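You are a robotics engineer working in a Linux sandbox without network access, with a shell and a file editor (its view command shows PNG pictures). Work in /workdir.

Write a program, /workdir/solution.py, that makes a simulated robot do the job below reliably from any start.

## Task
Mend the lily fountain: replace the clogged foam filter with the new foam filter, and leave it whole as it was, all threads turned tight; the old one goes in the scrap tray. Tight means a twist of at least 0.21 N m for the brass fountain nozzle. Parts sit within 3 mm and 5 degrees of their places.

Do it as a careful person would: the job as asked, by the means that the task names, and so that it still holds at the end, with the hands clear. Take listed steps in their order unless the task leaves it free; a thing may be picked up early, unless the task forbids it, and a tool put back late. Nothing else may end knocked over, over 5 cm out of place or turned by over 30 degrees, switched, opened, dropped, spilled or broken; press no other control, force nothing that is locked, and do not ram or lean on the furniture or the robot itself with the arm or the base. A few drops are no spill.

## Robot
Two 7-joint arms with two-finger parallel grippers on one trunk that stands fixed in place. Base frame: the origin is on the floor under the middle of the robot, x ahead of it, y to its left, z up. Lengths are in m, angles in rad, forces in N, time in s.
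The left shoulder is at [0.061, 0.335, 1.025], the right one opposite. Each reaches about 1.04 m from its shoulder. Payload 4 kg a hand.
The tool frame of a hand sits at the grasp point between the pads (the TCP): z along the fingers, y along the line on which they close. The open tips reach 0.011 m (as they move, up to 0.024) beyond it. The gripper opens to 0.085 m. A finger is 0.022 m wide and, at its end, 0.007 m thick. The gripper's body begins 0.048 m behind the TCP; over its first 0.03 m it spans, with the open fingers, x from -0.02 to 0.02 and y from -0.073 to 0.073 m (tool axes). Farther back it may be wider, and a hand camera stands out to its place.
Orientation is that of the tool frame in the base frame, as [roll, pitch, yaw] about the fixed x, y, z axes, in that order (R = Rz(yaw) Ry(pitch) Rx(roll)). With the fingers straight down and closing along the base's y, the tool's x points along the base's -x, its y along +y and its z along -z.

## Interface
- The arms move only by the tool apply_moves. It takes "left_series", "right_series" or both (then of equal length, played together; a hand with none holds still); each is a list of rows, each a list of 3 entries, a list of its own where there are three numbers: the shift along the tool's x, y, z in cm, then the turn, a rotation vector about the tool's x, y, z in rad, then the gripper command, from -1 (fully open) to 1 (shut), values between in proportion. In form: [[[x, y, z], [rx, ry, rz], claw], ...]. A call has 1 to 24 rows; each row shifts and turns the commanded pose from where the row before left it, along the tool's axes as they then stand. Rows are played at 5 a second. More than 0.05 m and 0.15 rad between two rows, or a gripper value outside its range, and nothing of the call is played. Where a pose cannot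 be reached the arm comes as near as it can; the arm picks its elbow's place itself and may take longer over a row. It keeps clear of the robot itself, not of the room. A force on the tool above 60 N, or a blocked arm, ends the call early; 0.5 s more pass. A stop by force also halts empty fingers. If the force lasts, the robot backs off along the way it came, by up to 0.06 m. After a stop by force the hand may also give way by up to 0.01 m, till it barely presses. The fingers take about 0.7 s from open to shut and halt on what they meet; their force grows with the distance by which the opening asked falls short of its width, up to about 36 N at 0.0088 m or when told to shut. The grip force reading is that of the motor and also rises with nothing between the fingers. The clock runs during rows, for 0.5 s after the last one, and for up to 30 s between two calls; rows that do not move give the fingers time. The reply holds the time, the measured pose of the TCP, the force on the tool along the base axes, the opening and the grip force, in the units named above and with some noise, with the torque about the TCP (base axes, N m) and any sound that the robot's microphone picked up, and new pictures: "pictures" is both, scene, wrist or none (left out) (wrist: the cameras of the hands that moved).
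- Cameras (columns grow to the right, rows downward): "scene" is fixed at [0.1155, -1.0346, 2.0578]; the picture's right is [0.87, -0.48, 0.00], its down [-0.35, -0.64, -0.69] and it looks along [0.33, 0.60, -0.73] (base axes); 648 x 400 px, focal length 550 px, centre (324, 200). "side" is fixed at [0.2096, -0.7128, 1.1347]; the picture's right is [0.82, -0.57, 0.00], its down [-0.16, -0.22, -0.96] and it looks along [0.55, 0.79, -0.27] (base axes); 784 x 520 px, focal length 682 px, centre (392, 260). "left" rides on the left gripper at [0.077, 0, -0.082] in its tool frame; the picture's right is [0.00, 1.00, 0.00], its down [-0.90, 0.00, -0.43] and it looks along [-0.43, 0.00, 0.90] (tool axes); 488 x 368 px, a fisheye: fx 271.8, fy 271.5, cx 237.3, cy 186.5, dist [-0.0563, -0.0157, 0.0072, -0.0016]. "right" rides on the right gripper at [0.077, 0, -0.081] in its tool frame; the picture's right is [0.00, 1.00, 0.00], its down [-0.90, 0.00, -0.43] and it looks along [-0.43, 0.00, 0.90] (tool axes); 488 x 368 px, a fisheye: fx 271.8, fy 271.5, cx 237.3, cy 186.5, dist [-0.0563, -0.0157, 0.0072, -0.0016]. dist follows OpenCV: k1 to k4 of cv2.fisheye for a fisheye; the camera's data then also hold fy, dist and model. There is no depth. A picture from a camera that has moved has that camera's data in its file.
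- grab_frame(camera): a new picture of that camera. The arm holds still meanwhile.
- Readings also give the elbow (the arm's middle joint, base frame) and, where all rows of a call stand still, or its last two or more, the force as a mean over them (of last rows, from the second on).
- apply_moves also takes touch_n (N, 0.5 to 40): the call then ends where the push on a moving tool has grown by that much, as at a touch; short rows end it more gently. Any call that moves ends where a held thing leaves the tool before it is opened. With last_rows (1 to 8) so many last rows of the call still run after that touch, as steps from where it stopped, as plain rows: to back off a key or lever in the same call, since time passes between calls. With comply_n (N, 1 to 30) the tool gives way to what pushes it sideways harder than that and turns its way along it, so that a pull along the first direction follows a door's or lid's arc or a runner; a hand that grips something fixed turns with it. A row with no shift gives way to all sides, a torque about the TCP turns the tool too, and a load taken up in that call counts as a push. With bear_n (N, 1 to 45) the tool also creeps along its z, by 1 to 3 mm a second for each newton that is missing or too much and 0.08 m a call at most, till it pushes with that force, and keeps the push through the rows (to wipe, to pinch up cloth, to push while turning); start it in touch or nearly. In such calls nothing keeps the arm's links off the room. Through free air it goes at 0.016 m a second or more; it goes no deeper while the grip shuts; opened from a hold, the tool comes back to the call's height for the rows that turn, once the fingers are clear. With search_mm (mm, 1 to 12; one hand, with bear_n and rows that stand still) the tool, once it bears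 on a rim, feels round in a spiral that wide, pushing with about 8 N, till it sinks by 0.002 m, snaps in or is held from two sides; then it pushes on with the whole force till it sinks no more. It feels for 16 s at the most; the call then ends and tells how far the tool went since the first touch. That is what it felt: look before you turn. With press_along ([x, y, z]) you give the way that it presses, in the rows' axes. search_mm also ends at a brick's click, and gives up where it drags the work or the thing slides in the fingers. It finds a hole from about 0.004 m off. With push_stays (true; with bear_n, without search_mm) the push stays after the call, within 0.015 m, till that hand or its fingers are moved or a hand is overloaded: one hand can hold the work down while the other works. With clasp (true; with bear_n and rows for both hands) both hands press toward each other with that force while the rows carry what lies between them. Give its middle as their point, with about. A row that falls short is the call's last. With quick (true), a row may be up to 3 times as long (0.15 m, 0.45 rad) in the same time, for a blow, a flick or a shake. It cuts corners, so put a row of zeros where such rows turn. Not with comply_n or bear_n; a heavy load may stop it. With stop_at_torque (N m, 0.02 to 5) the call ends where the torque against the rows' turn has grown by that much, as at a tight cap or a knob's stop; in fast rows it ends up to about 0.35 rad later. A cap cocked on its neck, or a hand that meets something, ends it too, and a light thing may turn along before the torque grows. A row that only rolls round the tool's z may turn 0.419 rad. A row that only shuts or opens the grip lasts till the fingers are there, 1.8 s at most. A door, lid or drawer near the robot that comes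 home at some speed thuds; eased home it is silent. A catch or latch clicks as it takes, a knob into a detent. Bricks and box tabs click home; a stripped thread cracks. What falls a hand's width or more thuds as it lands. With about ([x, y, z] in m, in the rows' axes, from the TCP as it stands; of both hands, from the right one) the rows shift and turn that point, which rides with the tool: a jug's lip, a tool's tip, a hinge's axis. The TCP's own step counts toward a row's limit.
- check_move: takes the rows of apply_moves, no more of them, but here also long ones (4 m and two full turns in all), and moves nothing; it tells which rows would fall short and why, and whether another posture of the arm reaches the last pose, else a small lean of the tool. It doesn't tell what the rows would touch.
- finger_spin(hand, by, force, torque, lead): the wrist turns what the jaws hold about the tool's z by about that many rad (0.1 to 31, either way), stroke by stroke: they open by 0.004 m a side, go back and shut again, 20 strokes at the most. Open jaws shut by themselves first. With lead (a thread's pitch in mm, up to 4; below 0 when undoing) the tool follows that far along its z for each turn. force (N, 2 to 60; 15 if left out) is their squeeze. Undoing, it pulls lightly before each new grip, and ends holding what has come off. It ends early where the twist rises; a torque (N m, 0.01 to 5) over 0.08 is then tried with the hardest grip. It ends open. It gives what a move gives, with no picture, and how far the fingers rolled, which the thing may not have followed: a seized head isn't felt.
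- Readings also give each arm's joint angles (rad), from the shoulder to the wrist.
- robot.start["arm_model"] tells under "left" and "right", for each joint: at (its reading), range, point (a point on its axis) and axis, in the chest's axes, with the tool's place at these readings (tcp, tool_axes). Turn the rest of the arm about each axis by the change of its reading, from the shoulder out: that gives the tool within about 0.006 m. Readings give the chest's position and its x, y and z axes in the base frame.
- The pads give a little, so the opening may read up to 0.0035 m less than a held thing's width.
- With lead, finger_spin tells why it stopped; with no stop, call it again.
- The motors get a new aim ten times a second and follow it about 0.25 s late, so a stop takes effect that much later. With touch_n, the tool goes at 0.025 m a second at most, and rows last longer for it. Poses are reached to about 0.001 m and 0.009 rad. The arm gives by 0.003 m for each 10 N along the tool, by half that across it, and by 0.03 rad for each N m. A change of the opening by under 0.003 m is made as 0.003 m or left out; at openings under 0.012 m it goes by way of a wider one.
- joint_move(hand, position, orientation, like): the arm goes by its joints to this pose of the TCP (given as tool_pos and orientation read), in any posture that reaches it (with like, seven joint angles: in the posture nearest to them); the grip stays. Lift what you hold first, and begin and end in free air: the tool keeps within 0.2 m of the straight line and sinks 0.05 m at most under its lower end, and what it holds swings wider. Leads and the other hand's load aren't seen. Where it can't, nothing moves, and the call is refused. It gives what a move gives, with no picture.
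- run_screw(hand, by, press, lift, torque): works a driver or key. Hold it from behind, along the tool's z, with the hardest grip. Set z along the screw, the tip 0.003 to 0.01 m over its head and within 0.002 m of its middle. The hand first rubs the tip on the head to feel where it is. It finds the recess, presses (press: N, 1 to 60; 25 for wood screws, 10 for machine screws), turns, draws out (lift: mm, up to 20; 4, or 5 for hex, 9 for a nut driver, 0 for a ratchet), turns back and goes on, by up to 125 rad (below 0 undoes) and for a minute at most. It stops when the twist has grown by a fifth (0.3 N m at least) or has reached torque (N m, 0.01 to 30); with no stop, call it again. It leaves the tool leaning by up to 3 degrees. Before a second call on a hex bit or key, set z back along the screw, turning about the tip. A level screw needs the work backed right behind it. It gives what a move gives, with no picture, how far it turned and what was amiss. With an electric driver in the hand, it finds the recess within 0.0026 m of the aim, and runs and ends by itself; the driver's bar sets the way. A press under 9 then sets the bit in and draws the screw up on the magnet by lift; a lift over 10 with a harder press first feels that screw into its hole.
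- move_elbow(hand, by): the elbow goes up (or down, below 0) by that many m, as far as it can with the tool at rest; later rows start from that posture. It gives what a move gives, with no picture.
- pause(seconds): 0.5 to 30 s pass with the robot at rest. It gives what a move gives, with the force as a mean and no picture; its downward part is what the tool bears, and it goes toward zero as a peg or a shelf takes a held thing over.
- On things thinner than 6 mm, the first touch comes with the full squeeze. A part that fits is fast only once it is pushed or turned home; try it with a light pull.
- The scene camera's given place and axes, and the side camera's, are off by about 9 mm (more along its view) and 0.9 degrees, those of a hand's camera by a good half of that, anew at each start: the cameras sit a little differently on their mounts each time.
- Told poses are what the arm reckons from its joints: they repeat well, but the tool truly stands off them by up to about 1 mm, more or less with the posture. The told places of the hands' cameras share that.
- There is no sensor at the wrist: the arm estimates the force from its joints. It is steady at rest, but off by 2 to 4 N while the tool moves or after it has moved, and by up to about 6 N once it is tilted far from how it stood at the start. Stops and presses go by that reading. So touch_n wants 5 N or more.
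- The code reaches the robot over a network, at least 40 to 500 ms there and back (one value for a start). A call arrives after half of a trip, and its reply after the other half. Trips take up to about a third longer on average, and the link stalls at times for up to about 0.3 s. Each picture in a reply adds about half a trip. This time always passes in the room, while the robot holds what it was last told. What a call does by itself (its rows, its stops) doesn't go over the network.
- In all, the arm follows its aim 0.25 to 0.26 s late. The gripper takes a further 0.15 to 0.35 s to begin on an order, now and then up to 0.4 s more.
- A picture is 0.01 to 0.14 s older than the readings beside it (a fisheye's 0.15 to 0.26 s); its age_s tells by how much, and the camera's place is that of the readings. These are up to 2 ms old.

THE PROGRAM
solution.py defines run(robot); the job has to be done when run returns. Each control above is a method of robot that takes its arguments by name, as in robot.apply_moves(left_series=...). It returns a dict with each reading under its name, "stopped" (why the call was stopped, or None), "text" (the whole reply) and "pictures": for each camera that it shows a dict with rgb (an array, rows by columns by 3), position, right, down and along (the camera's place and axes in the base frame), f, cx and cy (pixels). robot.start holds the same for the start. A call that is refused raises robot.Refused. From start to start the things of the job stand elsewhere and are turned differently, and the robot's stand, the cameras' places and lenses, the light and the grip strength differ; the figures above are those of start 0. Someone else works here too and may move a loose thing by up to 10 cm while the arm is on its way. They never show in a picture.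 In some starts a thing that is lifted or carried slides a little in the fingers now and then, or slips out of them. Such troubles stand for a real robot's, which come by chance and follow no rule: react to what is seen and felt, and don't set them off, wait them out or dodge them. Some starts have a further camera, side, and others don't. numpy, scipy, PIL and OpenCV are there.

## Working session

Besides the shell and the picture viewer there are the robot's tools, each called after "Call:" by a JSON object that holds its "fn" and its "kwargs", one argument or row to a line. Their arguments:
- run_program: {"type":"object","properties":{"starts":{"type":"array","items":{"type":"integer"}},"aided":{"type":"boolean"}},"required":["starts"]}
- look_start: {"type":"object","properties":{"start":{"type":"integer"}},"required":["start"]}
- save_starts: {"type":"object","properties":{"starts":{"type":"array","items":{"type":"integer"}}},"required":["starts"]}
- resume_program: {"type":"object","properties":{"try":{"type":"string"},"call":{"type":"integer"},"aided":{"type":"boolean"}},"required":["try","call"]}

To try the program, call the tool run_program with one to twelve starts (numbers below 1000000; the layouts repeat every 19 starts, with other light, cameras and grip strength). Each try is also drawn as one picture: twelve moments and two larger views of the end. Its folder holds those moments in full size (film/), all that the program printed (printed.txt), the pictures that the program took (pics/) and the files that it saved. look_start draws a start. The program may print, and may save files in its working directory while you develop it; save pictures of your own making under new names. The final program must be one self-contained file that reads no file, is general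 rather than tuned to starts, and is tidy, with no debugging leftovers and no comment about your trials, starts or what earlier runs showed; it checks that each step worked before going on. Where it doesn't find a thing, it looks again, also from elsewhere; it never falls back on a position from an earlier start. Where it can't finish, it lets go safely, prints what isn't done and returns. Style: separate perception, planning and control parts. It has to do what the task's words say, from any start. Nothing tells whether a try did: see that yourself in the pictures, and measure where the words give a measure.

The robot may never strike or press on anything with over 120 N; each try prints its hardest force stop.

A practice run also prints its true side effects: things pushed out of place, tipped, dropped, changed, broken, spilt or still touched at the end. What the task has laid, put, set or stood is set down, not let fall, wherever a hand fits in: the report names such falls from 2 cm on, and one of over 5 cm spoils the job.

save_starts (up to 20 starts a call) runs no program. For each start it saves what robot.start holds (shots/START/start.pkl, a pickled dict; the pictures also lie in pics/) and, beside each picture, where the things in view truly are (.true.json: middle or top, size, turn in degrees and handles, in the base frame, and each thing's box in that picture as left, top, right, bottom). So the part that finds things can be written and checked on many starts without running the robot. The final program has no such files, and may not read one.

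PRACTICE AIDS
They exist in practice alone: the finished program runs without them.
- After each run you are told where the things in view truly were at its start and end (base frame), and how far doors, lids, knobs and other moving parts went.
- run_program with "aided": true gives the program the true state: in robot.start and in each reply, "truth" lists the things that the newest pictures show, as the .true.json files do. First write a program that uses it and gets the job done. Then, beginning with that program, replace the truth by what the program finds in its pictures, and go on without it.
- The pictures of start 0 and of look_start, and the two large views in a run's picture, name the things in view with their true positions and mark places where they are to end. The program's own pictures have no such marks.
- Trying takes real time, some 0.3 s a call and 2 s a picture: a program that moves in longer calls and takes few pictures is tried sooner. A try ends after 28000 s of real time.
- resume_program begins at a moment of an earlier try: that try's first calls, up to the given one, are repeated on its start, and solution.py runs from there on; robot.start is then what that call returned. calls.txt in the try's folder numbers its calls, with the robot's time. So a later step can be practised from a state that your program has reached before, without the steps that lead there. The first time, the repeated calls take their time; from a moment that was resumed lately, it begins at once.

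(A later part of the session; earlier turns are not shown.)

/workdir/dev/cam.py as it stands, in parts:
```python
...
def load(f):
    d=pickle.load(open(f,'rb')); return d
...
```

Call:
{"fn": "run_program", "kwargs": {
  "starts": [337,348,349,350,351,352,353,354,355,356,357,358]
}}

```text
start 337: the program ran to its end; ended at 581 s after 378 calls; force stops 0; side effects: none; picture: runs/031_start337/film.png
truly, at the start (base frame, m): fountain basin middle [0.58, 0.045, 0.826], turned -109.0 degrees; new foam filter middle [0.654, 0.25, 0.752], turned -17.0 degrees; pump cover middle [0.58, 0.045, 0.785], turned -109.0 degrees; large lily dish middle [0.58, 0.045, 0.836], turned -109.0 degrees; small lily dish middle [0.58, 0.045, 0.879], turned -109.0 degrees; brass fountain nozzle middle [0.58, 0.045, 0.916], turned -109.0 degrees; scrap top [0.581, -0.184, 0.744], turned -88.0 degrees; scrap tray middle [0.581, -0.184, 0.751], turned -88.0 degrees
truly, at the end (base frame, m): fountain basin middle [0.579, 0.045, 0.826], turned -109.0 degrees; new foam filter middle [0.58, 0.044, 0.768], turned -40.0 degrees; pump cover middle [0.579, 0.045, 0.785], turned -110.0 degrees; large lily dish middle [0.58, 0.044, 0.836], turned -109.0 degrees; small lily dish middle [0.579, 0.045, 0.879], turned -111.0 degrees; brass fountain nozzle middle [0.579, 0.045, 0.916], turned 62.0 degrees; clogged foam filter middle [0.582, -0.183, 0.756], turned -124.0 degrees; scrap top [0.581, -0.184, 0.744], turned -88.0 degrees
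The fountain is mended and the clogged filter is in the scrap tray.

start 348: the program ran to its end; ended at 670 s after 403 calls; force stops 0; side effects: none; picture: runs/031_start348/film.png
truly, at the start (base frame, m): fountain basin middle [0.719, 0.105, 0.826], turned -90.0 degrees; new foam filter middle [0.691, 0.277, 0.752], turned -129.0 degrees; pump cover middle [0.719, 0.105, 0.785], turned -90.0 degrees; large lily dish middle [0.719, 0.105, 0.836], turned -90.0 degrees; small lily dish middle [0.719, 0.105, 0.879], turned -90.0 degrees; brass fountain nozzle middle [0.719, 0.105, 0.916], turned -90.0 degrees; scrap top [0.611, -0.104, 0.744], turned -75.0 degrees; scrap tray middle [0.611, -0.104, 0.751], turned -75.0 degrees
truly, at the end (base frame, m): fountain basin middle [0.719, 0.104, 0.826], turned -90.0 degrees; new foam filter middle [0.719, 0.103, 0.768], turned -129.0 degrees; pump cover middle [0.719, 0.104, 0.785], turned -92.0 degrees; large lily dish middle [0.719, 0.104, 0.836], turned -93.0 degrees; small lily dish middle [0.719, 0.105, 0.879], turned -103.0 degrees; brass fountain nozzle middle [0.719, 0.104, 0.916], turned 26.0 degrees; clogged foam filter middle [0.609, -0.103, 0.756], turned -112.0 degrees; scrap top [0.611, -0.104, 0.744], turned -75.0 degrees; scrap tray middle [0.611, -0.104, 0.751], turned -75.0 degrees
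The fountain is mended and the clogged filter is in the scrap tray.

start 349: the program ran to its end; ended at 751 s after 386 calls; force stops 0; side effects: none; picture: runs/031_start349/film.png
truly, at the start (base frame, m): fountain basin middle [0.581, 0.164, 0.826], turned -98.0 degrees; new foam filter middle [0.631, 0.357, 0.752], turned -43.0 degrees; pump cover middle [0.581, 0.164, 0.785], turned -98.0 degrees; large lily dish middle [0.581, 0.164, 0.836], turned -98.0 degrees; small lily dish middle [0.581, 0.164, 0.879], turned -98.0 degrees; brass fountain nozzle middle [0.581, 0.164, 0.916], turned -98.0 degrees; scrap top [0.562, -0.159, 0.744], turned -88.0 degrees; scrap tray middle [0.562, -0.159, 0.751], turned -88.0 degrees
truly, at the end (base frame, m): fountain basin middle [0.58, 0.163, 0.826], turned -98.0 degrees; pump cover middle [0.58, 0.164, 0.785], turned -80.0 degrees; large lily dish middle [0.581, 0.163, 0.836], turned -118.0 degrees; small lily dish middle [0.581, 0.164, 0.879], turned -100.0 degrees; brass fountain nozzle middle [0.58, 0.163, 0.916], turned 19.0 degrees; clogged foam filter middle [0.562, -0.161, 0.756], turned -124.0 degrees; scrap top [0.562, -0.159, 0.744], turned -88.0 degrees
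The fountain is mended and the clogged filter is in the scrap tray.

start 350: the program ran to its end; ended at 848 s after 536 calls; force stops 0; side effects: none; picture: runs/031_start350/film.png
truly, at the start (base frame, m): fountain basin middle [0.535, 0.114, 0.826], turned -80.0 degrees; new foam filter middle [0.592, 0.412, 0.752], turned -14.0 degrees; pump cover middle [0.535, 0.114, 0.785], turned -80.0 degrees; large lily dish middle [0.535, 0.114, 0.836], turned -80.0 degrees; small lily dish middle [0.535, 0.114, 0.879], turned -80.0 degrees; brass fountain nozzle middle [0.535, 0.114, 0.916], turned -80.0 degrees; scrap top [0.502, -0.114, 0.744], turned -80.0 degrees; scrap tray middle [0.502, -0.114, 0.751], turned -80.0 degrees
truly, at the end (base frame, m): fountain basin middle [0.535, 0.114, 0.826], turned -80.0 degrees; new foam filter middle [0.534, 0.114, 0.768], turned -46.0 degrees; pump cover middle [0.534, 0.114, 0.785], turned -78.0 degrees; large lily dish middle [0.535, 0.114, 0.836], turned -79.0 degrees; small lily dish middle [0.535, 0.114, 0.879], turned -76.0 degrees; brass fountain nozzle middle [0.535, 0.114, 0.916], turned 61.0 degrees; clogged foam filter middle [0.503, -0.112, 0.756], turned -100.0 degrees; scrap top [0.501, -0.114, 0.744], turned -81.0 degrees; scrap tray middle [0.501, -0.114, 0.751], turned -81.0 degrees
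Trying again: something is in the way of the nozzle.
Trying again: something is in the way of the nozzle.
Trying again: something is in the way of the nozzle.
The nozzle has slipped out of the fingers.
The nozzle has slipped out of the fingers.
The fountain is mended and the clogged filter is in the scrap tray.

start 351: the program ran to its end; ended at 645 s after 341 calls; force stops 0; side effects: none; picture: runs/031_start351/film.png
truly, at the start (base frame, m): fountain basin middle [0.692, 0.1, 0.826], turned -71.0 degrees; new foam filter middle [0.583, 0.311, 0.752], turned 49.0 degrees; pump cover middle [0.692, 0.1, 0.785], turned -71.0 degrees; large lily dish middle [0.692, 0.1, 0.836], turned -71.0 degrees; small lily dish middle [0.692, 0.1, 0.879], turned -71.0 degrees; brass fountain nozzle middle [0.692, 0.1, 0.916], turned -71.0 degrees; scrap top [0.723, -0.137, 0.744], turned -87.0 degrees; scrap tray middle [0.723, -0.137, 0.751], turned -87.0 degrees
truly, at the end (base frame, m): fountain basin middle [0.692, 0.1, 0.826], turned -71.0 degrees; new foam filter middle [0.691, 0.1, 0.768], turned 29.0 degrees; pump cover middle [0.692, 0.1, 0.785], turned -68.0 degrees; large lily dish middle [0.692, 0.1, 0.836], turned -71.0 degrees; small lily dish middle [0.692, 0.101, 0.879], turned -71.0 degrees; brass fountain nozzle middle [0.692, 0.1, 0.916], turned -45.0 degrees; clogged foam filter middle [0.721, -0.139, 0.756], turned -86.0 degrees; scrap top [0.723, -0.137, 0.744], turned -87.0 degrees
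The fountain is mended and the clogged filter is in the scrap tray.

start 352: the program ran to its end; ended at 675 s after 404 calls; force stops 0; side effects: none; picture: runs/031_start352/film.png
truly, at the start (base frame, m): fountain basin middle [0.655, 0.17, 0.826], turned -102.0 degrees; new foam filter middle [0.664, 0.345, 0.752], turned 112.0 degrees; pump cover middle [0.655, 0.17, 0.785], turned -102.0 degrees; large lily dish middle [0.655, 0.17, 0.836], turned -102.0 degrees; small lily dish middle [0.655, 0.17, 0.879], turned -102.0 degrees; brass fountain nozzle middle [0.655, 0.17, 0.916], turned -102.0 degrees; scrap top [0.545, -0.106, 0.744], turned -103.0 degrees; scrap tray middle [0.545, -0.106, 0.751], turned -103.0 degrees
truly, at the end (base frame, m): fountain basin middle [0.655, 0.17, 0.826], turned -102.0 degrees; new foam filter middle [0.654, 0.17, 0.768], turned 89.0 degrees; pump cover middle [0.655, 0.171, 0.785], turned -100.0 degrees; large lily dish middle [0.655, 0.17, 0.836], turned -101.0 degrees; small lily dish middle [0.655, 0.17, 0.879], turned -102.0 degrees; brass fountain nozzle middle [0.655, 0.17, 0.916], turned 90.0 degrees; clogged foam filter middle [0.542, -0.106, 0.756], turned -129.0 degrees; scrap top [0.545, -0.106, 0.744], turned -103.0 degrees; scrap tray middle [0.545, -0.106, 0.751], turned -103.0 degrees
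The fountain is mended and the clogged filter is in the scrap tray.

start 353: the program ran to its end; ended at 635 s after 385 calls; force stops 0; side effects: none; picture: runs/031_start353/film.png
truly, at the start (base frame, m): fountain basin middle [0.582, 0.135, 0.826], turned -38.0 degrees; new foam filter middle [0.618, 0.365, 0.752], turned 109.0 degrees; pump cover middle [0.582, 0.135, 0.785], turned -38.0 degrees; large lily dish middle [0.582, 0.135, 0.836], turned -38.0 degrees; small lily dish middle [0.582, 0.135, 0.879], turned -38.0 degrees; brass fountain nozzle middle [0.582, 0.135, 0.916], turned -38.0 degrees; scrap top [0.652, -0.116, 0.744], turned -104.0 degrees; scrap tray middle [0.652, -0.116, 0.751], turned -104.0 degrees
truly, at the end (base frame, m): fountain basin middle [0.582, 0.135, 0.826], turned -38.0 degrees; new foam filter middle [0.581, 0.135, 0.768], turned 81.0 degrees; pump cover middle [0.581, 0.136, 0.785], turned -35.0 degrees; large lily dish middle [0.582, 0.135, 0.836], turned -36.0 degrees; small lily dish middle [0.581, 0.135, 0.879], turned -30.0 degrees; brass fountain nozzle middle [0.582, 0.135, 0.916], turned 86.0 degrees; clogged foam filter middle [0.651, -0.115, 0.756], turned -54.0 degrees; scrap top [0.652, -0.116, 0.744], turned -104.0 degrees
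The fountain is mended and the clogged filter is in the scrap tray.

start 354: the program ran to its end; ended at 584 s after 382 calls; force stops 0; side effects: none; picture: runs/031_start354/film.png
truly, at the start (base frame, m): fountain basin middle [0.58, 0.153, 0.826], turned -104.0 degrees; new foam filter middle [0.473, 0.38, 0.752], turned 167.0 degrees; pump cover middle [0.58, 0.153, 0.785], turned -104.0 degrees; large lily dish middle [0.58, 0.153, 0.836], turned -104.0 degrees; small lily dish middle [0.58, 0.153, 0.879], turned -104.0 degrees; brass fountain nozzle middle [0.58, 0.153, 0.916], turned -104.0 degrees; scrap top [0.561, -0.118, 0.744], turned -94.0 degrees; scrap tray middle [0.561, -0.118, 0.751], turned -94.0 degrees
truly, at the end (base frame, m): fountain basin middle [0.58, 0.153, 0.826], turned -104.0 degrees; new foam filter middle [0.579, 0.153, 0.768], turned 111.0 degrees; pump cover middle [0.579, 0.154, 0.785], turned -104.0 degrees; large lily dish middle [0.58, 0.154, 0.836], turned -104.0 degrees; small lily dish middle [0.579, 0.153, 0.879], turned -104.0 degrees; brass fountain nozzle middle [0.58, 0.153, 0.916], turned 11.0 degrees; clogged foam filter middle [0.561, -0.117, 0.756], turned -127.0 degrees; scrap top [0.561, -0.118, 0.744], turned -94.0 degrees; scrap tray middle [0.561, -0.118, 0.751], turned -94.0 degrees
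The fountain is mended and the clogged filter is in the scrap tray.

start 355: the program ran to its end; ended at 5 s after 3 calls; force stops 0; side effects: none; picture: runs/031_start355/film.png
truly, at the start (base frame, m): fountain basin middle [0.599, 0.169, 0.826], turned -83.0 degrees; new foam filter middle [0.557, 0.448, 0.752], turned -46.0 degrees; pump cover middle [0.599, 0.169, 0.785], turned -83.0 degrees; large lily dish middle [0.599, 0.169, 0.836], turned -83.0 degrees; small lily dish middle [0.599, 0.169, 0.879], turned -83.0 degrees; brass fountain nozzle middle [0.599, 0.169, 0.916], turned -83.0 degrees; scrap top [0.61, -0.077, 0.744], turned -74.0 degrees
truly, at the end (base frame, m): fountain basin middle [0.599, 0.169, 0.826], turned -83.0 degrees; new foam filter middle [0.557, 0.448, 0.752], turned -46.0 degrees; pump cover middle [0.599, 0.169, 0.785], turned -83.0 degrees; large lily dish middle [0.599, 0.169, 0.836], turned -83.0 degrees; small lily dish middle [0.599, 0.169, 0.879], turned -83.0 degrees; brass fountain nozzle middle [0.599, 0.169, 0.916], turned -83.0 degrees; scrap top [0.61, -0.077, 0.744], turned -74.0 degrees
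The work had to stop: the arm doesn't get back into its usual posture (it found no way there; nothing moved).
Not done: the filter isn't changed.

start 356: the program ran to its end; ended at 633 s after 379 calls; force stops 0; side effects: none; picture: runs/031_start356/film.png
truly, at the start (base frame, m): fountain basin middle [0.58, 0.045, 0.826], turned -109.0 degrees; new foam filter middle [0.654, 0.25, 0.752], turned -17.0 degrees; pump cover middle [0.58, 0.045, 0.785], turned -109.0 degrees; large lily dish middle [0.58, 0.045, 0.836], turned -109.0 degrees; small lily dish middle [0.58, 0.045, 0.879], turned -109.0 degrees; brass fountain nozzle middle [0.58, 0.045, 0.916], turned -109.0 degrees; scrap top [0.581, -0.184, 0.744], turned -88.0 degrees; scrap tray middle [0.581, -0.184, 0.751], turned -88.0 degrees
truly, at the end (base frame, m): fountain basin middle [0.58, 0.044, 0.826], turned -109.0 degrees; new foam filter middle [0.579, 0.045, 0.768], turned -43.0 degrees; pump cover middle [0.579, 0.044, 0.785], turned -106.0 degrees; large lily dish middle [0.58, 0.045, 0.836], turned -107.0 degrees; small lily dish middle [0.58, 0.045, 0.879], turned -107.0 degrees; brass fountain nozzle middle [0.58, 0.044, 0.916], turned 77.0 degrees; clogged foam filter middle [0.578, -0.183, 0.756], turned -125.0 degrees; scrap top [0.581, -0.184, 0.744], turned -88.0 degrees
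The fountain is mended and the clogged filter is in the scrap tray.

start 357: the program ran to its end; ended at 723 s after 371 calls; force stops 0; side effects: none; picture: runs/031_start357/film.png
truly, at the start (base frame, m): fountain basin middle [0.571, 0.136, 0.826], turned -116.0 degrees; new foam filter middle [0.659, 0.346, 0.752], turned -113.0 degrees; pump cover middle [0.571, 0.136, 0.785], turned -116.0 degrees; large lily dish middle [0.571, 0.136, 0.836], turned -116.0 degrees; small lily dish middle [0.571, 0.136, 0.879], turned -116.0 degrees; brass fountain nozzle middle [0.571, 0.136, 0.916], turned -116.0 degrees; scrap top [0.491, -0.091, 0.744], turned -93.0 degrees; scrap tray middle [0.491, -0.091, 0.751], turned -93.0 degrees
truly, at the end (base frame, m): fountain basin middle [0.571, 0.136, 0.826], turned -116.0 degrees; new foam filter middle [0.57, 0.135, 0.768], turned -132.0 degrees; pump cover middle [0.571, 0.136, 0.785], turned -112.0 degrees; large lily dish middle [0.571, 0.136, 0.836], turned -115.0 degrees; small lily dish middle [0.571, 0.136, 0.879], turned -111.0 degrees; brass fountain nozzle middle [0.571, 0.136, 0.916], turned -29.0 degrees; clogged foam filter middle [0.49, -0.093, 0.756], turned -139.0 degrees; scrap top [0.491, -0.091, 0.744], turned -93.0 degrees; scrap tray middle [0.491, -0.091, 0.751], turned -93.0 degrees
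The fountain is mended and the clogged filter is in the scrap tray.

start 358: the program ran to its end; ended at 750 s after 373 calls; force stops 0; side effects: none; picture: runs/031_start358/film.png
truly, at the start (base frame, m): fountain basin middle [0.499, 0.042, 0.826], turned -81.0 degrees; new foam filter middle [0.445, 0.299, 0.752], turned 89.0 degrees; pump cover middle [0.499, 0.042, 0.785], turned -81.0 degrees; large lily dish middle [0.499, 0.042, 0.836], turned -81.0 degrees; small lily dish middle [0.499, 0.042, 0.879], turned -81.0 degrees; brass fountain nozzle middle [0.499, 0.042, 0.916], turned -81.0 degrees; scrap top [0.532, -0.21, 0.744], turned -119.0 degrees; scrap tray middle [0.532, -0.21, 0.751], turned -119.0 degrees
truly, at the end (base frame, m): fountain basin middle [0.499, 0.042, 0.826], turned -81.0 degrees; new foam filter middle [0.499, 0.042, 0.768], turned 37.0 degrees; pump cover middle [0.499, 0.042, 0.785], turned -81.0 degrees; large lily dish middle [0.499, 0.042, 0.836], turned -81.0 degrees; small lily dish middle [0.499, 0.042, 0.879], turned -82.0 degrees; brass fountain nozzle middle [0.499, 0.042, 0.916], turned 8.0 degrees; clogged foam filter middle [0.529, -0.21, 0.756], turned -97.0 degrees; scrap top [0.532, -0.21, 0.744], turned -119.0 degrees; lily fountain leaflet middle [0.75, 0.031, 0.873], turned -89.0 degrees
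The fountain is mended and the clogged filter is in the scrap tray.
```

```bash
cd /workdir; cat runs/031_start355/log.txt | cut -c1-250; cat runs/031_start355/calls.txt | cut -c1-300; sed -n '1,/^class Worker/p' src/04_control.py
```

```text
#1 4s mend>move_other_aside 10 [0.4391, 0.3217, 1.0718] F [-0.2, -0.2, -0.1] w 0.0852 0.1 q [ 2.2 -0.7  1.4  1.6  0.7  1.7  2.3] 
#2 5s unwind>follow 4 [0.5109, 0.3183, 1.0895] F [-0.7, 0.8, 0.7] w 0.0852 0.1 q [ 2.4 -0.8  1.5  1.3  0.8  1.8  2.4] 
real 5.573644399642944
1 3.6 s apply_moves
2 5.0 s apply_moves

# ------------------------------------------------------------------------------------ control

READY = Hand(np.array([0.46, 0.12, 1.09]), 0.0, 0.1)
READY_JOINTS = [0.1, 0.4, -0.5, 1.35, 0.2, 1.4, 2.5]
RIGHT_HAND_ASIDE = np.array([0.30, -0.45, 1.12])
OVERVIEWS = [Hand(p, outward(p) + swing, 0.15) for p, swing in
             ((np.array([0.50, 0.36, 1.08]), 0.2), (np.array([0.49, 0.12, 1.09]), 0.45), (np.array([0.45, -0.12, 1.08]), 0.7))]
WOUND = 2.7    # how far the last joint is turned either way in a stroke on the thread
MOST_ROWS = 24
SLIPPED, TWISTED = "left the tool", "rose to the torque"    # how the robot words these two stops


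def rows_between(start, goal, claw, step):
    """Rows for apply_moves that lead straight from one pose to another."""
    turn = rotvec(start.R.T @ goal.R)
    count = max(1, math.ceil(max(norm(goal.p - start.p) / step, norm(turn) / 0.13)))
    return [[((start.R @ rot(turn * k / count)).T @ (goal.p - start.p) * 100 / count).tolist(), (turn / count).tolist(), claw]
            for k in range(count)]


def tool_pose(reading, side):
    return Pose(np.array(reading[side + "_tool_pos"]), Rotation.from_euler("xyz", reading[side + "_orientation"]).as_matrix())


class Arm:
    """The left arm. Moves return why they were stopped, if they were, and raise Lost if the held part slips out."""

    def __init__(self, robot):
        self.robot, self.reading, self.claw = robot, robot.start, -1.0

    @property
    def pose(self):
        return tool_pose(self.reading, "left")

    @property
    def opening(self):
        return self.reading["left_gripper_width"]

    @property
    def feels_load(self):
        return self.reading["left_grip_force"] > 0.7 and self.opening > 0.004

    @property
    def joints(self):
        return self.reading["left_joint angles"]

    @property
    def hand(self):
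        pose, joints = self.pose, self.joints
        wound = outward(pose.p) + 2.6 - joints[6] - joints[4] * math.cos(joints[5])
        azimuth = wound + wrap(bearing(pose.R[:, 1]) - math.pi / 2 - wound)
        return Hand(pose.p, azimuth, math.atan2(pose.R[:, 2] @ heading(azimuth), -pose.R[2, 2]))

    def note(self, reply):
        self.reading, stopped = reply, reply["stopped"] or ""
        if SLIPPED in stopped and not self.feels_load:
            raise Lost("the part has left the fingers")
        return stopped

    def play(self, rows, **options):
        for first in range(0, len(rows), MOST_ROWS):
            stopped = self.note(self.robot.apply_moves(left_series=rows[first:first + MOST_ROWS], **options))
            if stopped:
                return stopped
        return ""

    def wait(self, seconds):
        self.note(self.robot.pause(seconds=seconds))

    def follow(self, hands, step=0.035, **options):
        poses = [self.pose] + [hand.pose for hand in hands]
        return self.play([row for a, b in zip(poses, poses[1:]) for row in rows_between(a, b, self.claw, step)], **options)

    def shift(self, vector, step=0.02, **options):
        return self.play(rows_between(self.pose, self.pose.moved(vector), self.claw, step), **options)

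    def is_at(self, hand, distance=0.006, angle=0.05):
        return norm(self.pose.p - hand.p) < distance and norm(rotvec(self.pose.R.T @ hand.pose.R)) < angle

    def creep(self, hand):
        """Goes to a pose close to things; it draws back up from an unforeseen touch."""
        if self.follow([hand], step=0.015, touch_n=12):
            self.shift(HOVER)
            raise Failure("something is in the way of the hand")

    def settle(self, hand):
        """Goes to a pose close by and works off what the arm falls short of it."""
        for _ in range(5):
            if self.is_at(hand, 0.0006, 0.008):
                break
            self.creep(self.hand.toward(hand, 0.8) if self.is_at(hand, 0.002) else hand)
        if not self.is_at(hand, 0.003):
            raise Failure("the hand doesn't get to its place")

    def lower(self, height, force, step=0.004):
        """Goes straight down to this height of the TCP, or to a touch before it."""
        return self.shift((height - self.pose.p[2]) * UP, step, touch_n=force)

    def lift(self, height, force, step=0.004):
        """Goes straight up to this height of the TCP. Returns False where something holds it back."""
        self.shift((height - self.pose.p[2]) * UP, step, touch_n=force)
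        return self.pose.p[2] > height - 0.002

    def feel_for_hole(self):
        self.play([[[0, 0, 0], [0, 0, 0], self.claw]] * 4, bear_n=6, search_mm=4, press_along=(self.pose.R.T @ -UP).tolist())

    def grip(self, opening):
        claw = float(np.clip(1 - 2 * opening / FULL_OPENING, -1, 1))
        if claw != self.claw:
            self.claw = claw
            self.play([[[0, 0, 0], [0, 0, 0], claw]])

    def roll(self, angle, lead=0.0, step=0.41, **options):
        """Turns about the tool's z and follows a thread of this lead."""
        count = max(1, math.ceil(abs(angle) / step))
        return self.play([[[0, 0, 100 * lead * angle / count / (2 * math.pi)], [0, 0, angle / count], self.claw]] * count, **options)

    def wind(self, reading, **options):
        return self.roll(reading - self.joints[6], **options)

    def spin(self, **options):
        self.claw = None    # finger_spin works the fingers by itself
        return self.note(self.robot.finger_spin(hand="left", **options))

    def unwind(self):
        """Draws the hand up and back, and brings the arm into its usual posture from there."""
        hand = self.hand
        high = hand.moved(max(min(READY.p[2], ceiling(hand)) - hand.p[2], 0.0) * UP)
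        self.follow([high, replace(hand, p=flat(SHOULDER) + 0.45 * heading(outward(hand.p)) + READY.p[2] * UP)])
        orientation = Rotation.from_matrix(READY.pose.R).as_euler("xyz").tolist()
        try:
            self.note(self.robot.joint_move(hand="left", position=READY.p.tolist(), orientation=orientation, like=READY_JOINTS))
        except self.robot.Refused as refusal:
            raise Failure(f"the arm doesn't get back into its usual posture ({refusal})") from refusal

    def move_other_aside(self):
        pose = tool_pose(self.reading, "right")
        self.note(self.robot.apply_moves(right_series=rows_between(pose, Pose(RIGHT_HAND_ASIDE, pose.R), -1.0, 0.045)))


class Worker:
```

View /workdir/runs/031_start355/film.png

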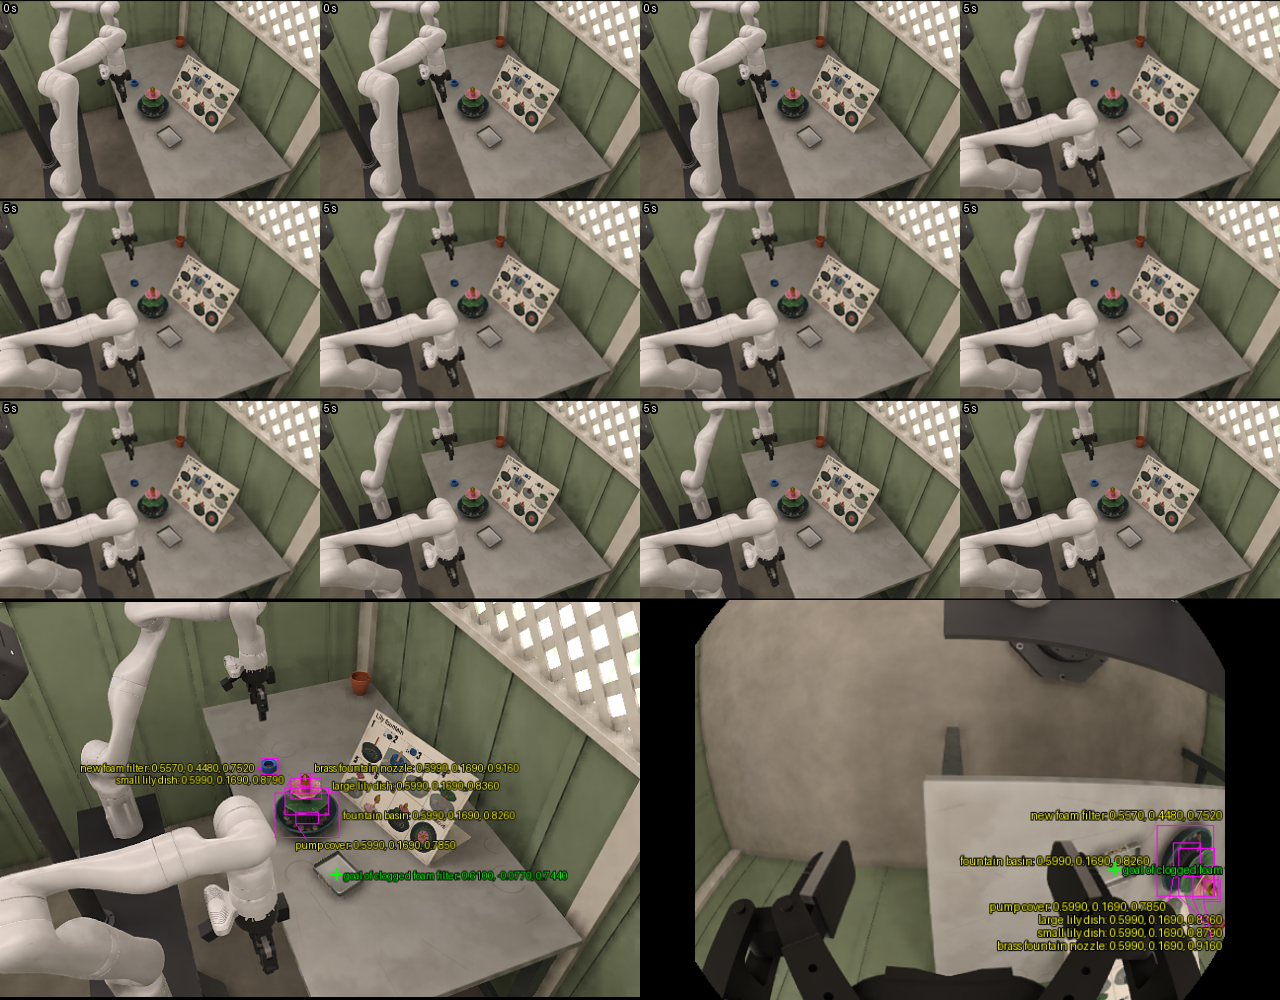

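```bash
cd /workdir; cat > /tmp/t9.py <<'E'
import pickle,glob,numpy as np
np.set_printoptions(precision=2,suppress=True,linewidth=200)
R=[0.1,0.4,-0.5,1.35,0.2,1.4,2.5]
Q=[];RQ=[]
for d in sorted(glob.glob('shots/*'),key=lambda d:int(d[6:])):
    s=pickle.load(open(d+'/start.pkl','rb')); q=np.array(s['left_joint angles']); Q.append(q); RQ.append(s['right_joint angles'])
    if abs(q-R).max()>1.0: print(d,int(d[6:])%19,q,np.array(s['left_tool_pos']),np.array(s['left_elbow']))
Q=np.array(Q); ok=abs(Q-R).max(1)<1.5; print(Q[ok].min(0),Q[ok].max(0)); print(np.min(RQ,0),np.max(RQ,0))
for j in s['arm_model']['left']['joints'] if 'joints' in s['arm_model']['left'] else [s['arm_model']['left']]: print(j)
E
python3 /tmp/t9.py; grep -l "^#2 .*unwind" runs/*/log.txt | while read f; do echo $f; sed -n '1,4p' $f | sed 's/F \[.*q/q/' | cut -c1-130; done | head -60
```

```text
shots/8 8 [-0.85  0.46 -1.66  1.54  0.46  1.64  2.35] [0.39 0.25 1.12] [0.17 0.48 1.4 ]
shots/10 10 [ 0.68  0.44  1.18  1.51 -0.41  1.46 -2.63] [0.49 0.37 1.06] [0.21 0.22 1.4 ]
shots/17 17 [ 0.62  0.35  1.1   1.39 -0.31  1.59 -2.69] [0.47 0.38 1.11] [0.19 0.25 1.42]
shots/18 18 [ 0.14  0.25  0.53  1.57 -0.13  1.36 -2.74] [0.45 0.43 1.05] [0.17 0.32 1.43]
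shots/205 15 [ 2.37 -0.79  1.37  1.51  0.78  1.76  2.24] [0.47 0.28 1.08] [0.28 0.53 1.33]
shots/212 3 [-0.89  0.63 -1.56  1.62  0.63  1.52  2.44] [0.44 0.32 1.05] [0.2  0.53 1.37]
shots/215 6 [ 2.26 -0.66  1.49  1.58  0.66  1.61  2.38] [0.45 0.3  1.07] [0.23 0.52 1.36]
shots/217 8 [ 2.27 -0.55  1.36  1.61  0.53  1.64  2.24] [0.39 0.24 1.1 ] [0.2  0.49 1.39]
shots/222 13 [ 2.29 -0.77  1.41  1.62  0.76  1.65  2.27] [0.46 0.3  1.05] [0.26 0.54 1.33]
shots/226 17 [ 2.37 -0.74  1.5   1.59  0.74  1.6   2.28] [0.47 0.28 1.04] [0.27 0.52 1.34]
shots/227 18 [ 2.28 -0.76  1.35  1.57  0.75  1.72  2.28] [0.45 0.3  1.07] [0.25 0.54 1.33]
shots/229 1 [ 0.4   0.44  0.75  1.41 -0.29  1.42 -2.79] [0.52 0.37 1.04] [0.23 0.27 1.4 ]
shots/230 2 [-0.72  0.47 -1.56  1.54  0.47  1.59  2.32] [0.4  0.23 1.1 ] [0.19 0.46 1.4 ]
shots/238 10 [ 2.19 -0.65  1.43  1.57  0.64  1.66  2.42] [0.44 0.31 1.09] [0.21 0.53 1.36]
shots/1001 13 [ 2.37 -0.56  1.69  1.51  0.56  1.56  2.47] [0.47 0.27 1.07] [0.23 0.47 1.38]
shots/1005 17 [ 0.52  0.44  0.93  1.46 -0.35  1.42 -2.72] [0.51 0.37 1.05] [0.22 0.25 1.4 ]
shots/1006 18 [ 1.97 -0.52  1.42  1.58  0.52  1.64  2.61] [0.42 0.35 1.11] [0.15 0.51 1.39]
shots/1014 7 [ 1.01  0.33  1.36  1.52 -0.33  1.55 -2.79] [0.44 0.31 1.1 ] [0.15 0.21 1.42]
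shots/1015 8 [-0.71  0.46 -1.54  1.53  0.46  1.6   2.33] [0.4  0.22 1.11] [0.19 0.46 1.4 ]
shots/1018 11 [ 2.3  -0.72  1.49  1.62  0.72  1.59  2.31] [0.46 0.29 1.04] [0.25 0.53 1.34]
shots/1019 12 [ 0.55  0.41  1.05  1.5  -0.36  1.43 -2.62] [0.49 0.4  1.05] [0.21 0.25 1.41]
shots/1020 13 [ 2.09 -0.81  1.41  1.64  0.8   1.64  2.46] [0.46 0.39 1.04] [0.22 0.59 1.32]
shots/1022 15 [-0.75  0.74 -1.66  1.52  0.75  1.67  2.29] [0.46 0.29 1.06] [0.26 0.53 1.34]
shots/1024 17 [-1.    0.58 -1.6   1.61  0.58  1.55  2.53] [0.42 0.34 1.07] [0.17 0.53 1.38]
shots/1025 18 [ 0.39  0.44  1.05  1.54 -0.39  1.39 -2.44] [0.47 0.46 1.03] [0.23 0.27 1.4 ]
shots/1029 3 [ 0.86  0.24  1.06  1.58 -0.21  1.44 -2.92] [0.44 0.32 1.08] [0.14 0.26 1.43]
shots/1033 7 [ 0.29  0.47  0.66  1.36 -0.29  1.4  -2.78] [0.54 0.38 1.03] [0.25 0.28 1.4 ]
shots/1034 8 [ 2.04 -0.48  1.23  1.59  0.46  1.71  2.37] [0.37 0.27 1.14] [0.15 0.49 1.4 ]
shots/1037 11 [ 2.44 -0.83  1.45  1.57  0.82  1.66  2.19] [0.48 0.26 1.04] [0.3  0.52 1.31]
shots/1039 13 [-0.81  0.6  -1.81  1.57  0.59  1.71  2.19] [0.39 0.25 1.11] [0.21 0.51 1.38]
shots/1041 15 [ 1.02  0.41  1.46  1.44 -0.41  1.64 -2.75] [0.45 0.3  1.12] [0.16 0.19 1.41]
shots/1043 17 [ 0.47  0.46  1.1   1.42 -0.41  1.51 -2.53] [0.49 0.43 1.07] [0.23 0.25 1.4 ]
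shots/1044 18 [ 2.22 -0.77  1.4   1.69  0.76  1.6   2.29] [0.44 0.31 1.04] [0.24 0.55 1.33]
shots/1046 1 [ 2.15 -0.61  1.42  1.52  0.61  1.7   2.47] [0.44 0.32 1.11] [0.2  0.52 1.37]
shots/1052 7 [ 2.25 -0.68  1.15  1.6   0.63  1.81  2.1 ] [0.38 0.26 1.12] [0.23 0.52 1.36]
shots/1053 8 [ 2.04 -0.47  1.24  1.58  0.45  1.71  2.37] [0.37 0.27 1.14] [0.15 0.49 1.4 ]
shots/1055 10 [ 2.39 -0.77  1.4   1.49  0.77  1.74  2.25] [0.47 0.27 1.08] [0.28 0.52 1.33]
[-1.    0.03 -1.81  1.25  0.    1.31  2.19] [ 0.31  0.74 -0.12  1.62  0.75  1.71  2.93]
[-0.77  0.14 -1.5   1.15 -0.01  1.35  2.36] [0.76 0.6  0.02 1.61 0.59 1.64 2.63]
{'at': [0.1199, 0.29426, -0.48398, 1.30882, 0.13544, 1.56992, 2.55464], 'range': [[-3.05433, 3.05433], [-2.19911, 2.19911], [-3.05433, 3.05433], [0.03491, 2.53073], [-3.05433, 3.05433], [-2.04204, 2.04204], [-3.05433, 3.05433]], 'point': [[0.06, 0.33, -0.1284], [0.0606, 0.3353, 0.0], [0.122, 0.3344, 0.2013], [0.1791, 0.3218, 0.4035], [0.3492, 0.2012, 0.4044], [0.4374, 0.1425, 0.4044], [0.4374, 0.1423, 0.2369]], 'axis': [[0.0, 0.0, -1.0], [0.1197, 0.9928, 0.0], [0.2879, -0.0347, 0.957], [0.5481, 0.8255, -0.135], [0.8331, -0.5532, -0.0001], [0.5532, 0.8331, 0.0001], [0.0007, -0.0003, -1.0]], 'slides': [False, False, False, False, False, False, False], 'tcp': [0.4375, 0.1422, 0.0949], 'tool_axes': [[-1.0, -0.0009, -0.0007], [-0.0009, 1.0, -0.0004], [0.0007, -0.0003, -1.0]]}
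runs/014_start10/log.txt
#1 4s mend>move_other_aside 8 [0.4856, 0.3692, 1.0567] q [ 0.7  0.4  1.2  1.5 -0.4  1.5 -2.6] 
#2 5s unwind>follow 2 [0.5096, 0.3714, 1.0902] q [ 0.6  0.5  1.1  1.3 -0.4  1.6 -2.6] 
#3 20s mend>unwind [0.4599, 0.1204, 1.0898] q [ 0.1  0.3 -0.5  1.4  0.2  1.4  2.5] 
#4 22s overview>follow 6 [0.4996, 0.3603, 1.0803] q [-0.3  0.2 -0.3  1.5  0.1  1.3  2.8] 
runs/014_start17/log.txt
#1 4s mend>move_other_aside 8 [0.4717, 0.383, 1.1123] q [ 0.6  0.3  1.1  1.4 -0.3  1.6 -2.7] 
#2 5s unwind>follow 3 [0.509, 0.3872, 1.0898] q [ 0.5  0.5  1.1  1.3 -0.4  1.6 -2.6] 
#3 21s mend>unwind [0.4598, 0.1197, 1.0894] q [ 0.1  0.3 -0.5  1.4  0.2  1.4  2.5] 
#4 24s overview>follow 6 [0.5006, 0.3594, 1.0806] q [-0.3  0.2 -0.4  1.5  0.1  1.3  2.8] 
runs/015_start103/log.txt
#1 4s mend>move_other_aside 8 [0.5061, 0.3699, 1.0514] q [ 0.6  0.5  1.1  1.5 -0.4  1.5 -2.6] 
#2 5s unwind>follow 3 [0.5095, 0.3702, 1.0908] q [ 0.6  0.5  1.1  1.3 -0.4  1.6 -2.7] 
#3 21s mend>unwind [0.4605, 0.12, 1.09] q [ 0.2  0.3 -0.5  1.4  0.2  1.4  2.5] 
#4 24s overview>follow 6 [0.5001, 0.3589, 1.0805] q [-0.3  0.2 -0.3  1.5  0.1  1.3  2.8] 
runs/015_start106/log.txt
#1 3s mend>move_other_aside 9 [0.4911, 0.3546, 1.0492] q [ 0.6  0.4  1.   1.5 -0.4  1.4 -2.7] 
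#2 4s unwind>follow 3 [0.5102, 0.3559, 1.0897] q [ 0.6  0.4  1.   1.3 -0.4  1.6 -2.7] 
#3 20s mend>unwind [0.4596, 0.1206, 1.09] q [ 0.1  0.3 -0.5  1.4  0.2  1.4  2.5] 
#4 22s overview>follow 6 [0.5007, 0.3598, 1.0801] q [-0.3  0.2 -0.4  1.5  0.1  1.3  2.8] 
runs/015_start108/log.txt
#1 3s mend>move_other_aside 10 [0.5222, 0.3956, 1.0595] q [ 0.4  0.4  0.8  1.4 -0.3  1.5 -2.7] 
#2 5s unwind>follow 2 [0.5071, 0.3935, 1.0905] q [ 0.4  0.4  0.8  1.3 -0.3  1.5 -2.7] 
#3 21s mend>unwind [0.4605, 0.1203, 1.0902] q [ 0.1  0.3 -0.6  1.4  0.2  1.4  2.5] 
#4 23s overview>follow 6 [0.499, 0.3605, 1.08] q [-0.4  0.2 -0.4  1.5  0.1  1.3  2.8] 
runs/015_start96/log.txt
#1 5s mend>move_other_aside 8 [0.4827, 0.3916, 1.1028] q [ 0.6  0.4  1.1  1.4 -0.3  1.6 -2.7] 
#2 6s unwind>follow 2 [0.5081, 0.3955, 1.0901] q [ 0.5  0.4  1.   1.3 -0.4  1.6 -2.6] 
#3 21s mend>unwind [0.4604, 0.1203, 1.0901] q [ 0.2  0.3 -0.5  1.4  0.2  1.4  2.5] 
#4 24s overview>follow 6 [0.4998, 0.3579, 1.0796] q [-0.3  0.2 -0.3  1.5  0.1  1.3  2.8] 
runs/018_start10/log.txt
#1 4s mend>move_other_aside 8 [0.4857, 0.3692, 1.0566] q [ 0.7  0.4  1.2  1.5 -0.4  1.5 -2.6] 
#2 5s unwind>follow 2 [0.5097, 0.3709, 1.0905] q [ 0.6  0.5  1.1  1.3 -0.4  1.6 -2.6] 
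#3 20s mend>unwind [0.4602, 0.1199, 1.0896] q [ 0.1  0.3 -0.5  1.4  0.2  1.4  2.5] 
#4 23s overview>follow 6 [0.4997, 0.3592, 1.0805] q [-0.3  0.2 -0.3  1.5  0.1  1.3  2.8] 
runs/019_start303/log.txt
#1 5s mend>move_other_aside 9 [0.4849, 0.3983, 1.0354] q [ 0.5  0.4  1.   1.6 -0.4  1.4 -2.6] 
#2 6s unwind>follow 3 [0.5056, 0.4017, 1.0908] q [ 0.5  0.4  1.   1.3 -0.4  1.6 -2.6] 
#3 22s mend>unwind [0.4603, 0.1199, 1.0896] q [ 0.1  0.3 -0.5  1.4  0.2  1.4  2.5] 
#4 24s overview>follow 6 [0.4998, 0.3589, 1.081] q [-0.3  0.2 -0.3  1.5  0.1  1.3  2.8] 
runs/019_start305/log.txt
#1 4s mend>move_other_aside 10 [0.4905, 0.3904, 1.0354] q [ 0.5  0.4  0.9  1.5 -0.3  1.4 -2.7] 
#2 5s unwind>follow 3 [0.5069, 0.3925, 1.0897] q [ 0.4  0.4  0.9  1.3 -0.3  1.6 -2.7] 
#3 21s mend>unwind [0.4596, 0.1198, 1.0905] q [ 0.1  0.3 -0.5  1.4  0.2  1.4  2.5] 
#4 24s overview>follow 6 [0.5003, 0.3592, 1.0801] q [-0.3  0.2 -0.3  1.5  0.1  1.3  2.8] 
runs/020_start17/log.txt
#1 4s mend>move_other_aside 8 [0.4717, 0.383, 1.1123] q [ 0.6  0.3  1.1  1.4 -0.3  1.6 -2.7] 
#2 5s unwind>follow 3 [0.509, 0.3872, 1.0898] q [ 0.5  0.5  1.1  1.3 -0.4  1.6 -2.6] 
#3 21s mend>unwind [0.4598, 0.1197, 1.0894] q [ 0.1  0.3 -0.5  1.4  0.2  1.4  2.5] 
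#4 24s overview>follow 6 [0.5006, 0.3594, 1.0806] q [-0.3  0.2 -0.4  1.5  0.1  1.3  2.8] 
runs/022_start17/log.txt
#1 4s mend>move_other_aside 8 [0.4717, 0.383, 1.1123] q [ 0.6  0.3  1.1  1.4 -0.3  1.6 -2.7] 
#2 5s unwind>follow 3 [0.509, 0.3872, 1.0898] q [ 0.5  0.5  1.1  1.3 -0.4  1.6 -2.6] 
#3 21s mend>unwind [0.4598, 0.1197, 1.0894] q [ 0.1  0.3 -0.5  1.4  0.2  1.4  2.5] 
#4 24s overview>follow 6 [0.5006, 0.3594, 1.0806] q [-0.3  0.2 -0.4  1.5  0.1  1.3  2.8] 
runs/022_start314/log.txt
#1 4s mend>move_other_aside 9 [0.4296, 0.333, 1.1075] q [ 1.1  0.4  1.5  1.5 -0.4  1.6 -2.7] 
#2 6s unwind>follow 4 [0.5109, 0.3333, 1.0894] q [ 0.7  0.6  1.3  1.3 -0.5  1.6 -2.6] 
#3 22s mend>unwind [0.4599, 0.1204, 1.0901] q [ 0.2  0.3 -0.5  1.4  0.2  1.4  2.5] 
#4 24s overview>follow 6 [0.5015, 0.3591, 1.0802] q [-0.3  0.2 -0.3  1.5  0.1  1.3  2.9] 
```

```bash
cd /workdir; for f in runs/*/log.txt; do if head -1 $f | grep -q 'q \[ *[12]\.[0-9] -0'; then echo $f; sed -n '1,4p' $f | sed 's/F \[.*q/q/' | cut -c1-130; fi; done; ls runs/*/log.txt | wc -l; ls -d runs/0[01][0-9]_* runs/02*| cut -d_ -f1 | sort | uniq -c | tr '\n' ' '
```

```text
runs/015_start113/log.txt
#1 3s mend>move_other_aside 10 [0.4458, 0.3113, 1.0995] q [ 2.2 -0.7  1.4  1.5  0.7  1.7  2.4] 
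#2 5s overview>follow 3 [0.5004, 0.3609, 1.0797] q [ 2.1 -0.7  1.5  1.6  0.8  1.6  2.2] 
   snap 1 look_past_load
#5 8s overview>follow 6 [0.4894, 0.1194, 1.091] q [ 2.8 -0.7  1.6  1.4  0.8  1.6  2.1] 
runs/019_start300/log.txt
#1 4s mend>move_other_aside 9 [0.4469, 0.3099, 1.1018] q [ 2.2 -0.6  1.4  1.5  0.6  1.7  2.4] 
#2 6s overview>follow 3 [0.5002, 0.3597, 1.0804] q [ 2.1 -0.6  1.5  1.6  0.7  1.5  2.3] 
   snap 1 look_past_load
#5 10s overview>follow 6 [0.4896, 0.1199, 1.0906] q [ 2.8 -0.6  1.7  1.4  0.7  1.6  2.1] 
runs/019_start302/log.txt
#1 4s mend>move_other_aside 10 [0.3879, 0.247, 1.1159] q [ 2.2 -0.5  1.3  1.6  0.5  1.7  2.3] 
#2 6s overview>follow 4 [0.5005, 0.3611, 1.0796] q [ 2.1 -0.6  1.5  1.6  0.7  1.5  2.3] 
   snap 1 look_past_load
#5 10s overview>follow 6 [0.4897, 0.12, 1.0901] q [ 2.8 -0.6  1.7  1.4  0.7  1.6  2.1] 
runs/019_start311/log.txt
#1 4s mend>move_other_aside 10 [0.4509, 0.3041, 1.072] q [ 2.3 -0.7  1.4  1.6  0.7  1.7  2.3] 
#2 5s overview>follow 3 [0.4999, 0.3604, 1.0798] q [ 2.2 -0.7  1.4  1.6  0.8  1.6  2.2] 
   snap 1 look_past_load
#5 9s overview>follow 6 [0.4896, 0.1197, 1.0901] q [ 2.8 -0.7  1.6  1.4  0.8  1.6  2. ] 
runs/020_start25/log.txt
#1 4s mend>move_other_aside 9 [0.4734, 0.2678, 1.0852] q [ 2.4 -0.8  1.4  1.5  0.8  1.7  2.3] 
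#2 5s overview>follow 3 [0.5, 0.3604, 1.0798] q [ 2.2 -0.7  1.4  1.6  0.9  1.6  2.2] 
   snap 1 look_past_load
#5 9s overview>follow 6 [0.49, 0.1197, 1.0914] q [ 2.8 -0.7  1.6  1.4  0.8  1.6  2. ] 
runs/025_start333/log.txt
#1 4s mend>move_other_aside 9 [0.4426, 0.3151, 1.0419] q [ 2.2 -0.7  1.5  1.7  0.7  1.6  2.4] 
#2 6s unwind>follow 4 [0.5107, 0.3116, 1.0894] q [ 2.4 -0.7  1.6  1.3  0.7  1.7  2.5] 
#3 12s mend>unwind [0.46, 0.1202, 1.0906] q [ 0.1  0.3 -0.5  1.4  0.2  1.4  2.5] 
#4 15s overview>follow 6 [0.5, 0.3582, 1.0799] q [-0.3  0.2 -0.4  1.5  0.1  1.3  2.8] 
runs/026_start336/log.txt
#1 4s mend>move_other_aside 9 [0.4306, 0.3322, 1.1063] q [ 2.1 -0.7  1.3  1.5  0.7  1.8  2.4] 
#2 6s unwind>follow 4 [0.5111, 0.3311, 1.0887] q [ 2.4 -0.8  1.5  1.3  0.8  1.8  2.5] 
#3 12s mend>unwind [0.4599, 0.1201, 1.0899] q [ 0.1  0.3 -0.5  1.4  0.2  1.4  2.5] 
#4 15s overview>follow 6 [0.5013, 0.3584, 1.0803] q [-0.3  0.2 -0.4  1.5  0.1  1.3  2.8] 
runs/026_start343/log.txt
#1 4s mend>move_other_aside 9 [0.3884, 0.2463, 1.1272] q [ 2.3 -0.7  1.2  1.6  0.6  1.8  2.1] 
#2 7s unwind>follow 5 [0.4942, 0.2179, 1.0908] q [ 2.6 -0.8  1.5  1.3  0.8  1.8  2.2] 
#3 15s mend>unwind [0.4598, 0.1202, 1.0901] q [ 0.1  0.3 -0.5  1.4  0.2  1.4  2.5] 
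#4 17s overview>follow 6 [0.5, 0.3606, 1.0797] q [-0.3  0.2 -0.4  1.5  0.1  1.3  2.8] 
runs/031_start354/log.txt
#1 3s mend>move_other_aside 9 [0.3862, 0.2488, 1.1406] q [ 2.2 -0.5  1.3  1.5  0.4  1.7  2.4] 
#2 4s unwind>follow 5 [0.4967, 0.2197, 1.0896] q [ 2.6 -0.6  1.7  1.3  0.6  1.7  2.4] 
#3 12s mend>unwind [0.4604, 0.1197, 1.09] q [ 0.1  0.3 -0.5  1.4  0.2  1.4  2.5] 
#4 14s overview>follow 6 [0.4993, 0.3592, 1.0796] q [-0.3  0.2 -0.4  1.5  0.1  1.3  2.8] 
runs/031_start355/log.txt
#1 4s mend>move_other_aside 10 [0.4391, 0.3217, 1.0718] q [ 2.2 -0.7  1.4  1.6  0.7  1.7  2.3] 
#2 5s unwind>follow 4 [0.5109, 0.3183, 1.0895] q [ 2.4 -0.8  1.5  1.3  0.8  1.8  2.4] 
real 5.573644399642944
143
      1 runs/002       1 runs/003       1 runs/004       1 runs/005       1 runs/006       1 runs/007       4 runs/008      12 runs/009       1 runs/010       8 runs/011       2 runs/012      12 runs/013      12 runs/014      12 runs/015      12 runs/018      12 runs/019      12 runs/020      12 runs/021       7 runs/022       4 runs/023       4 runs/024      12 runs/025      12 runs/026 
```

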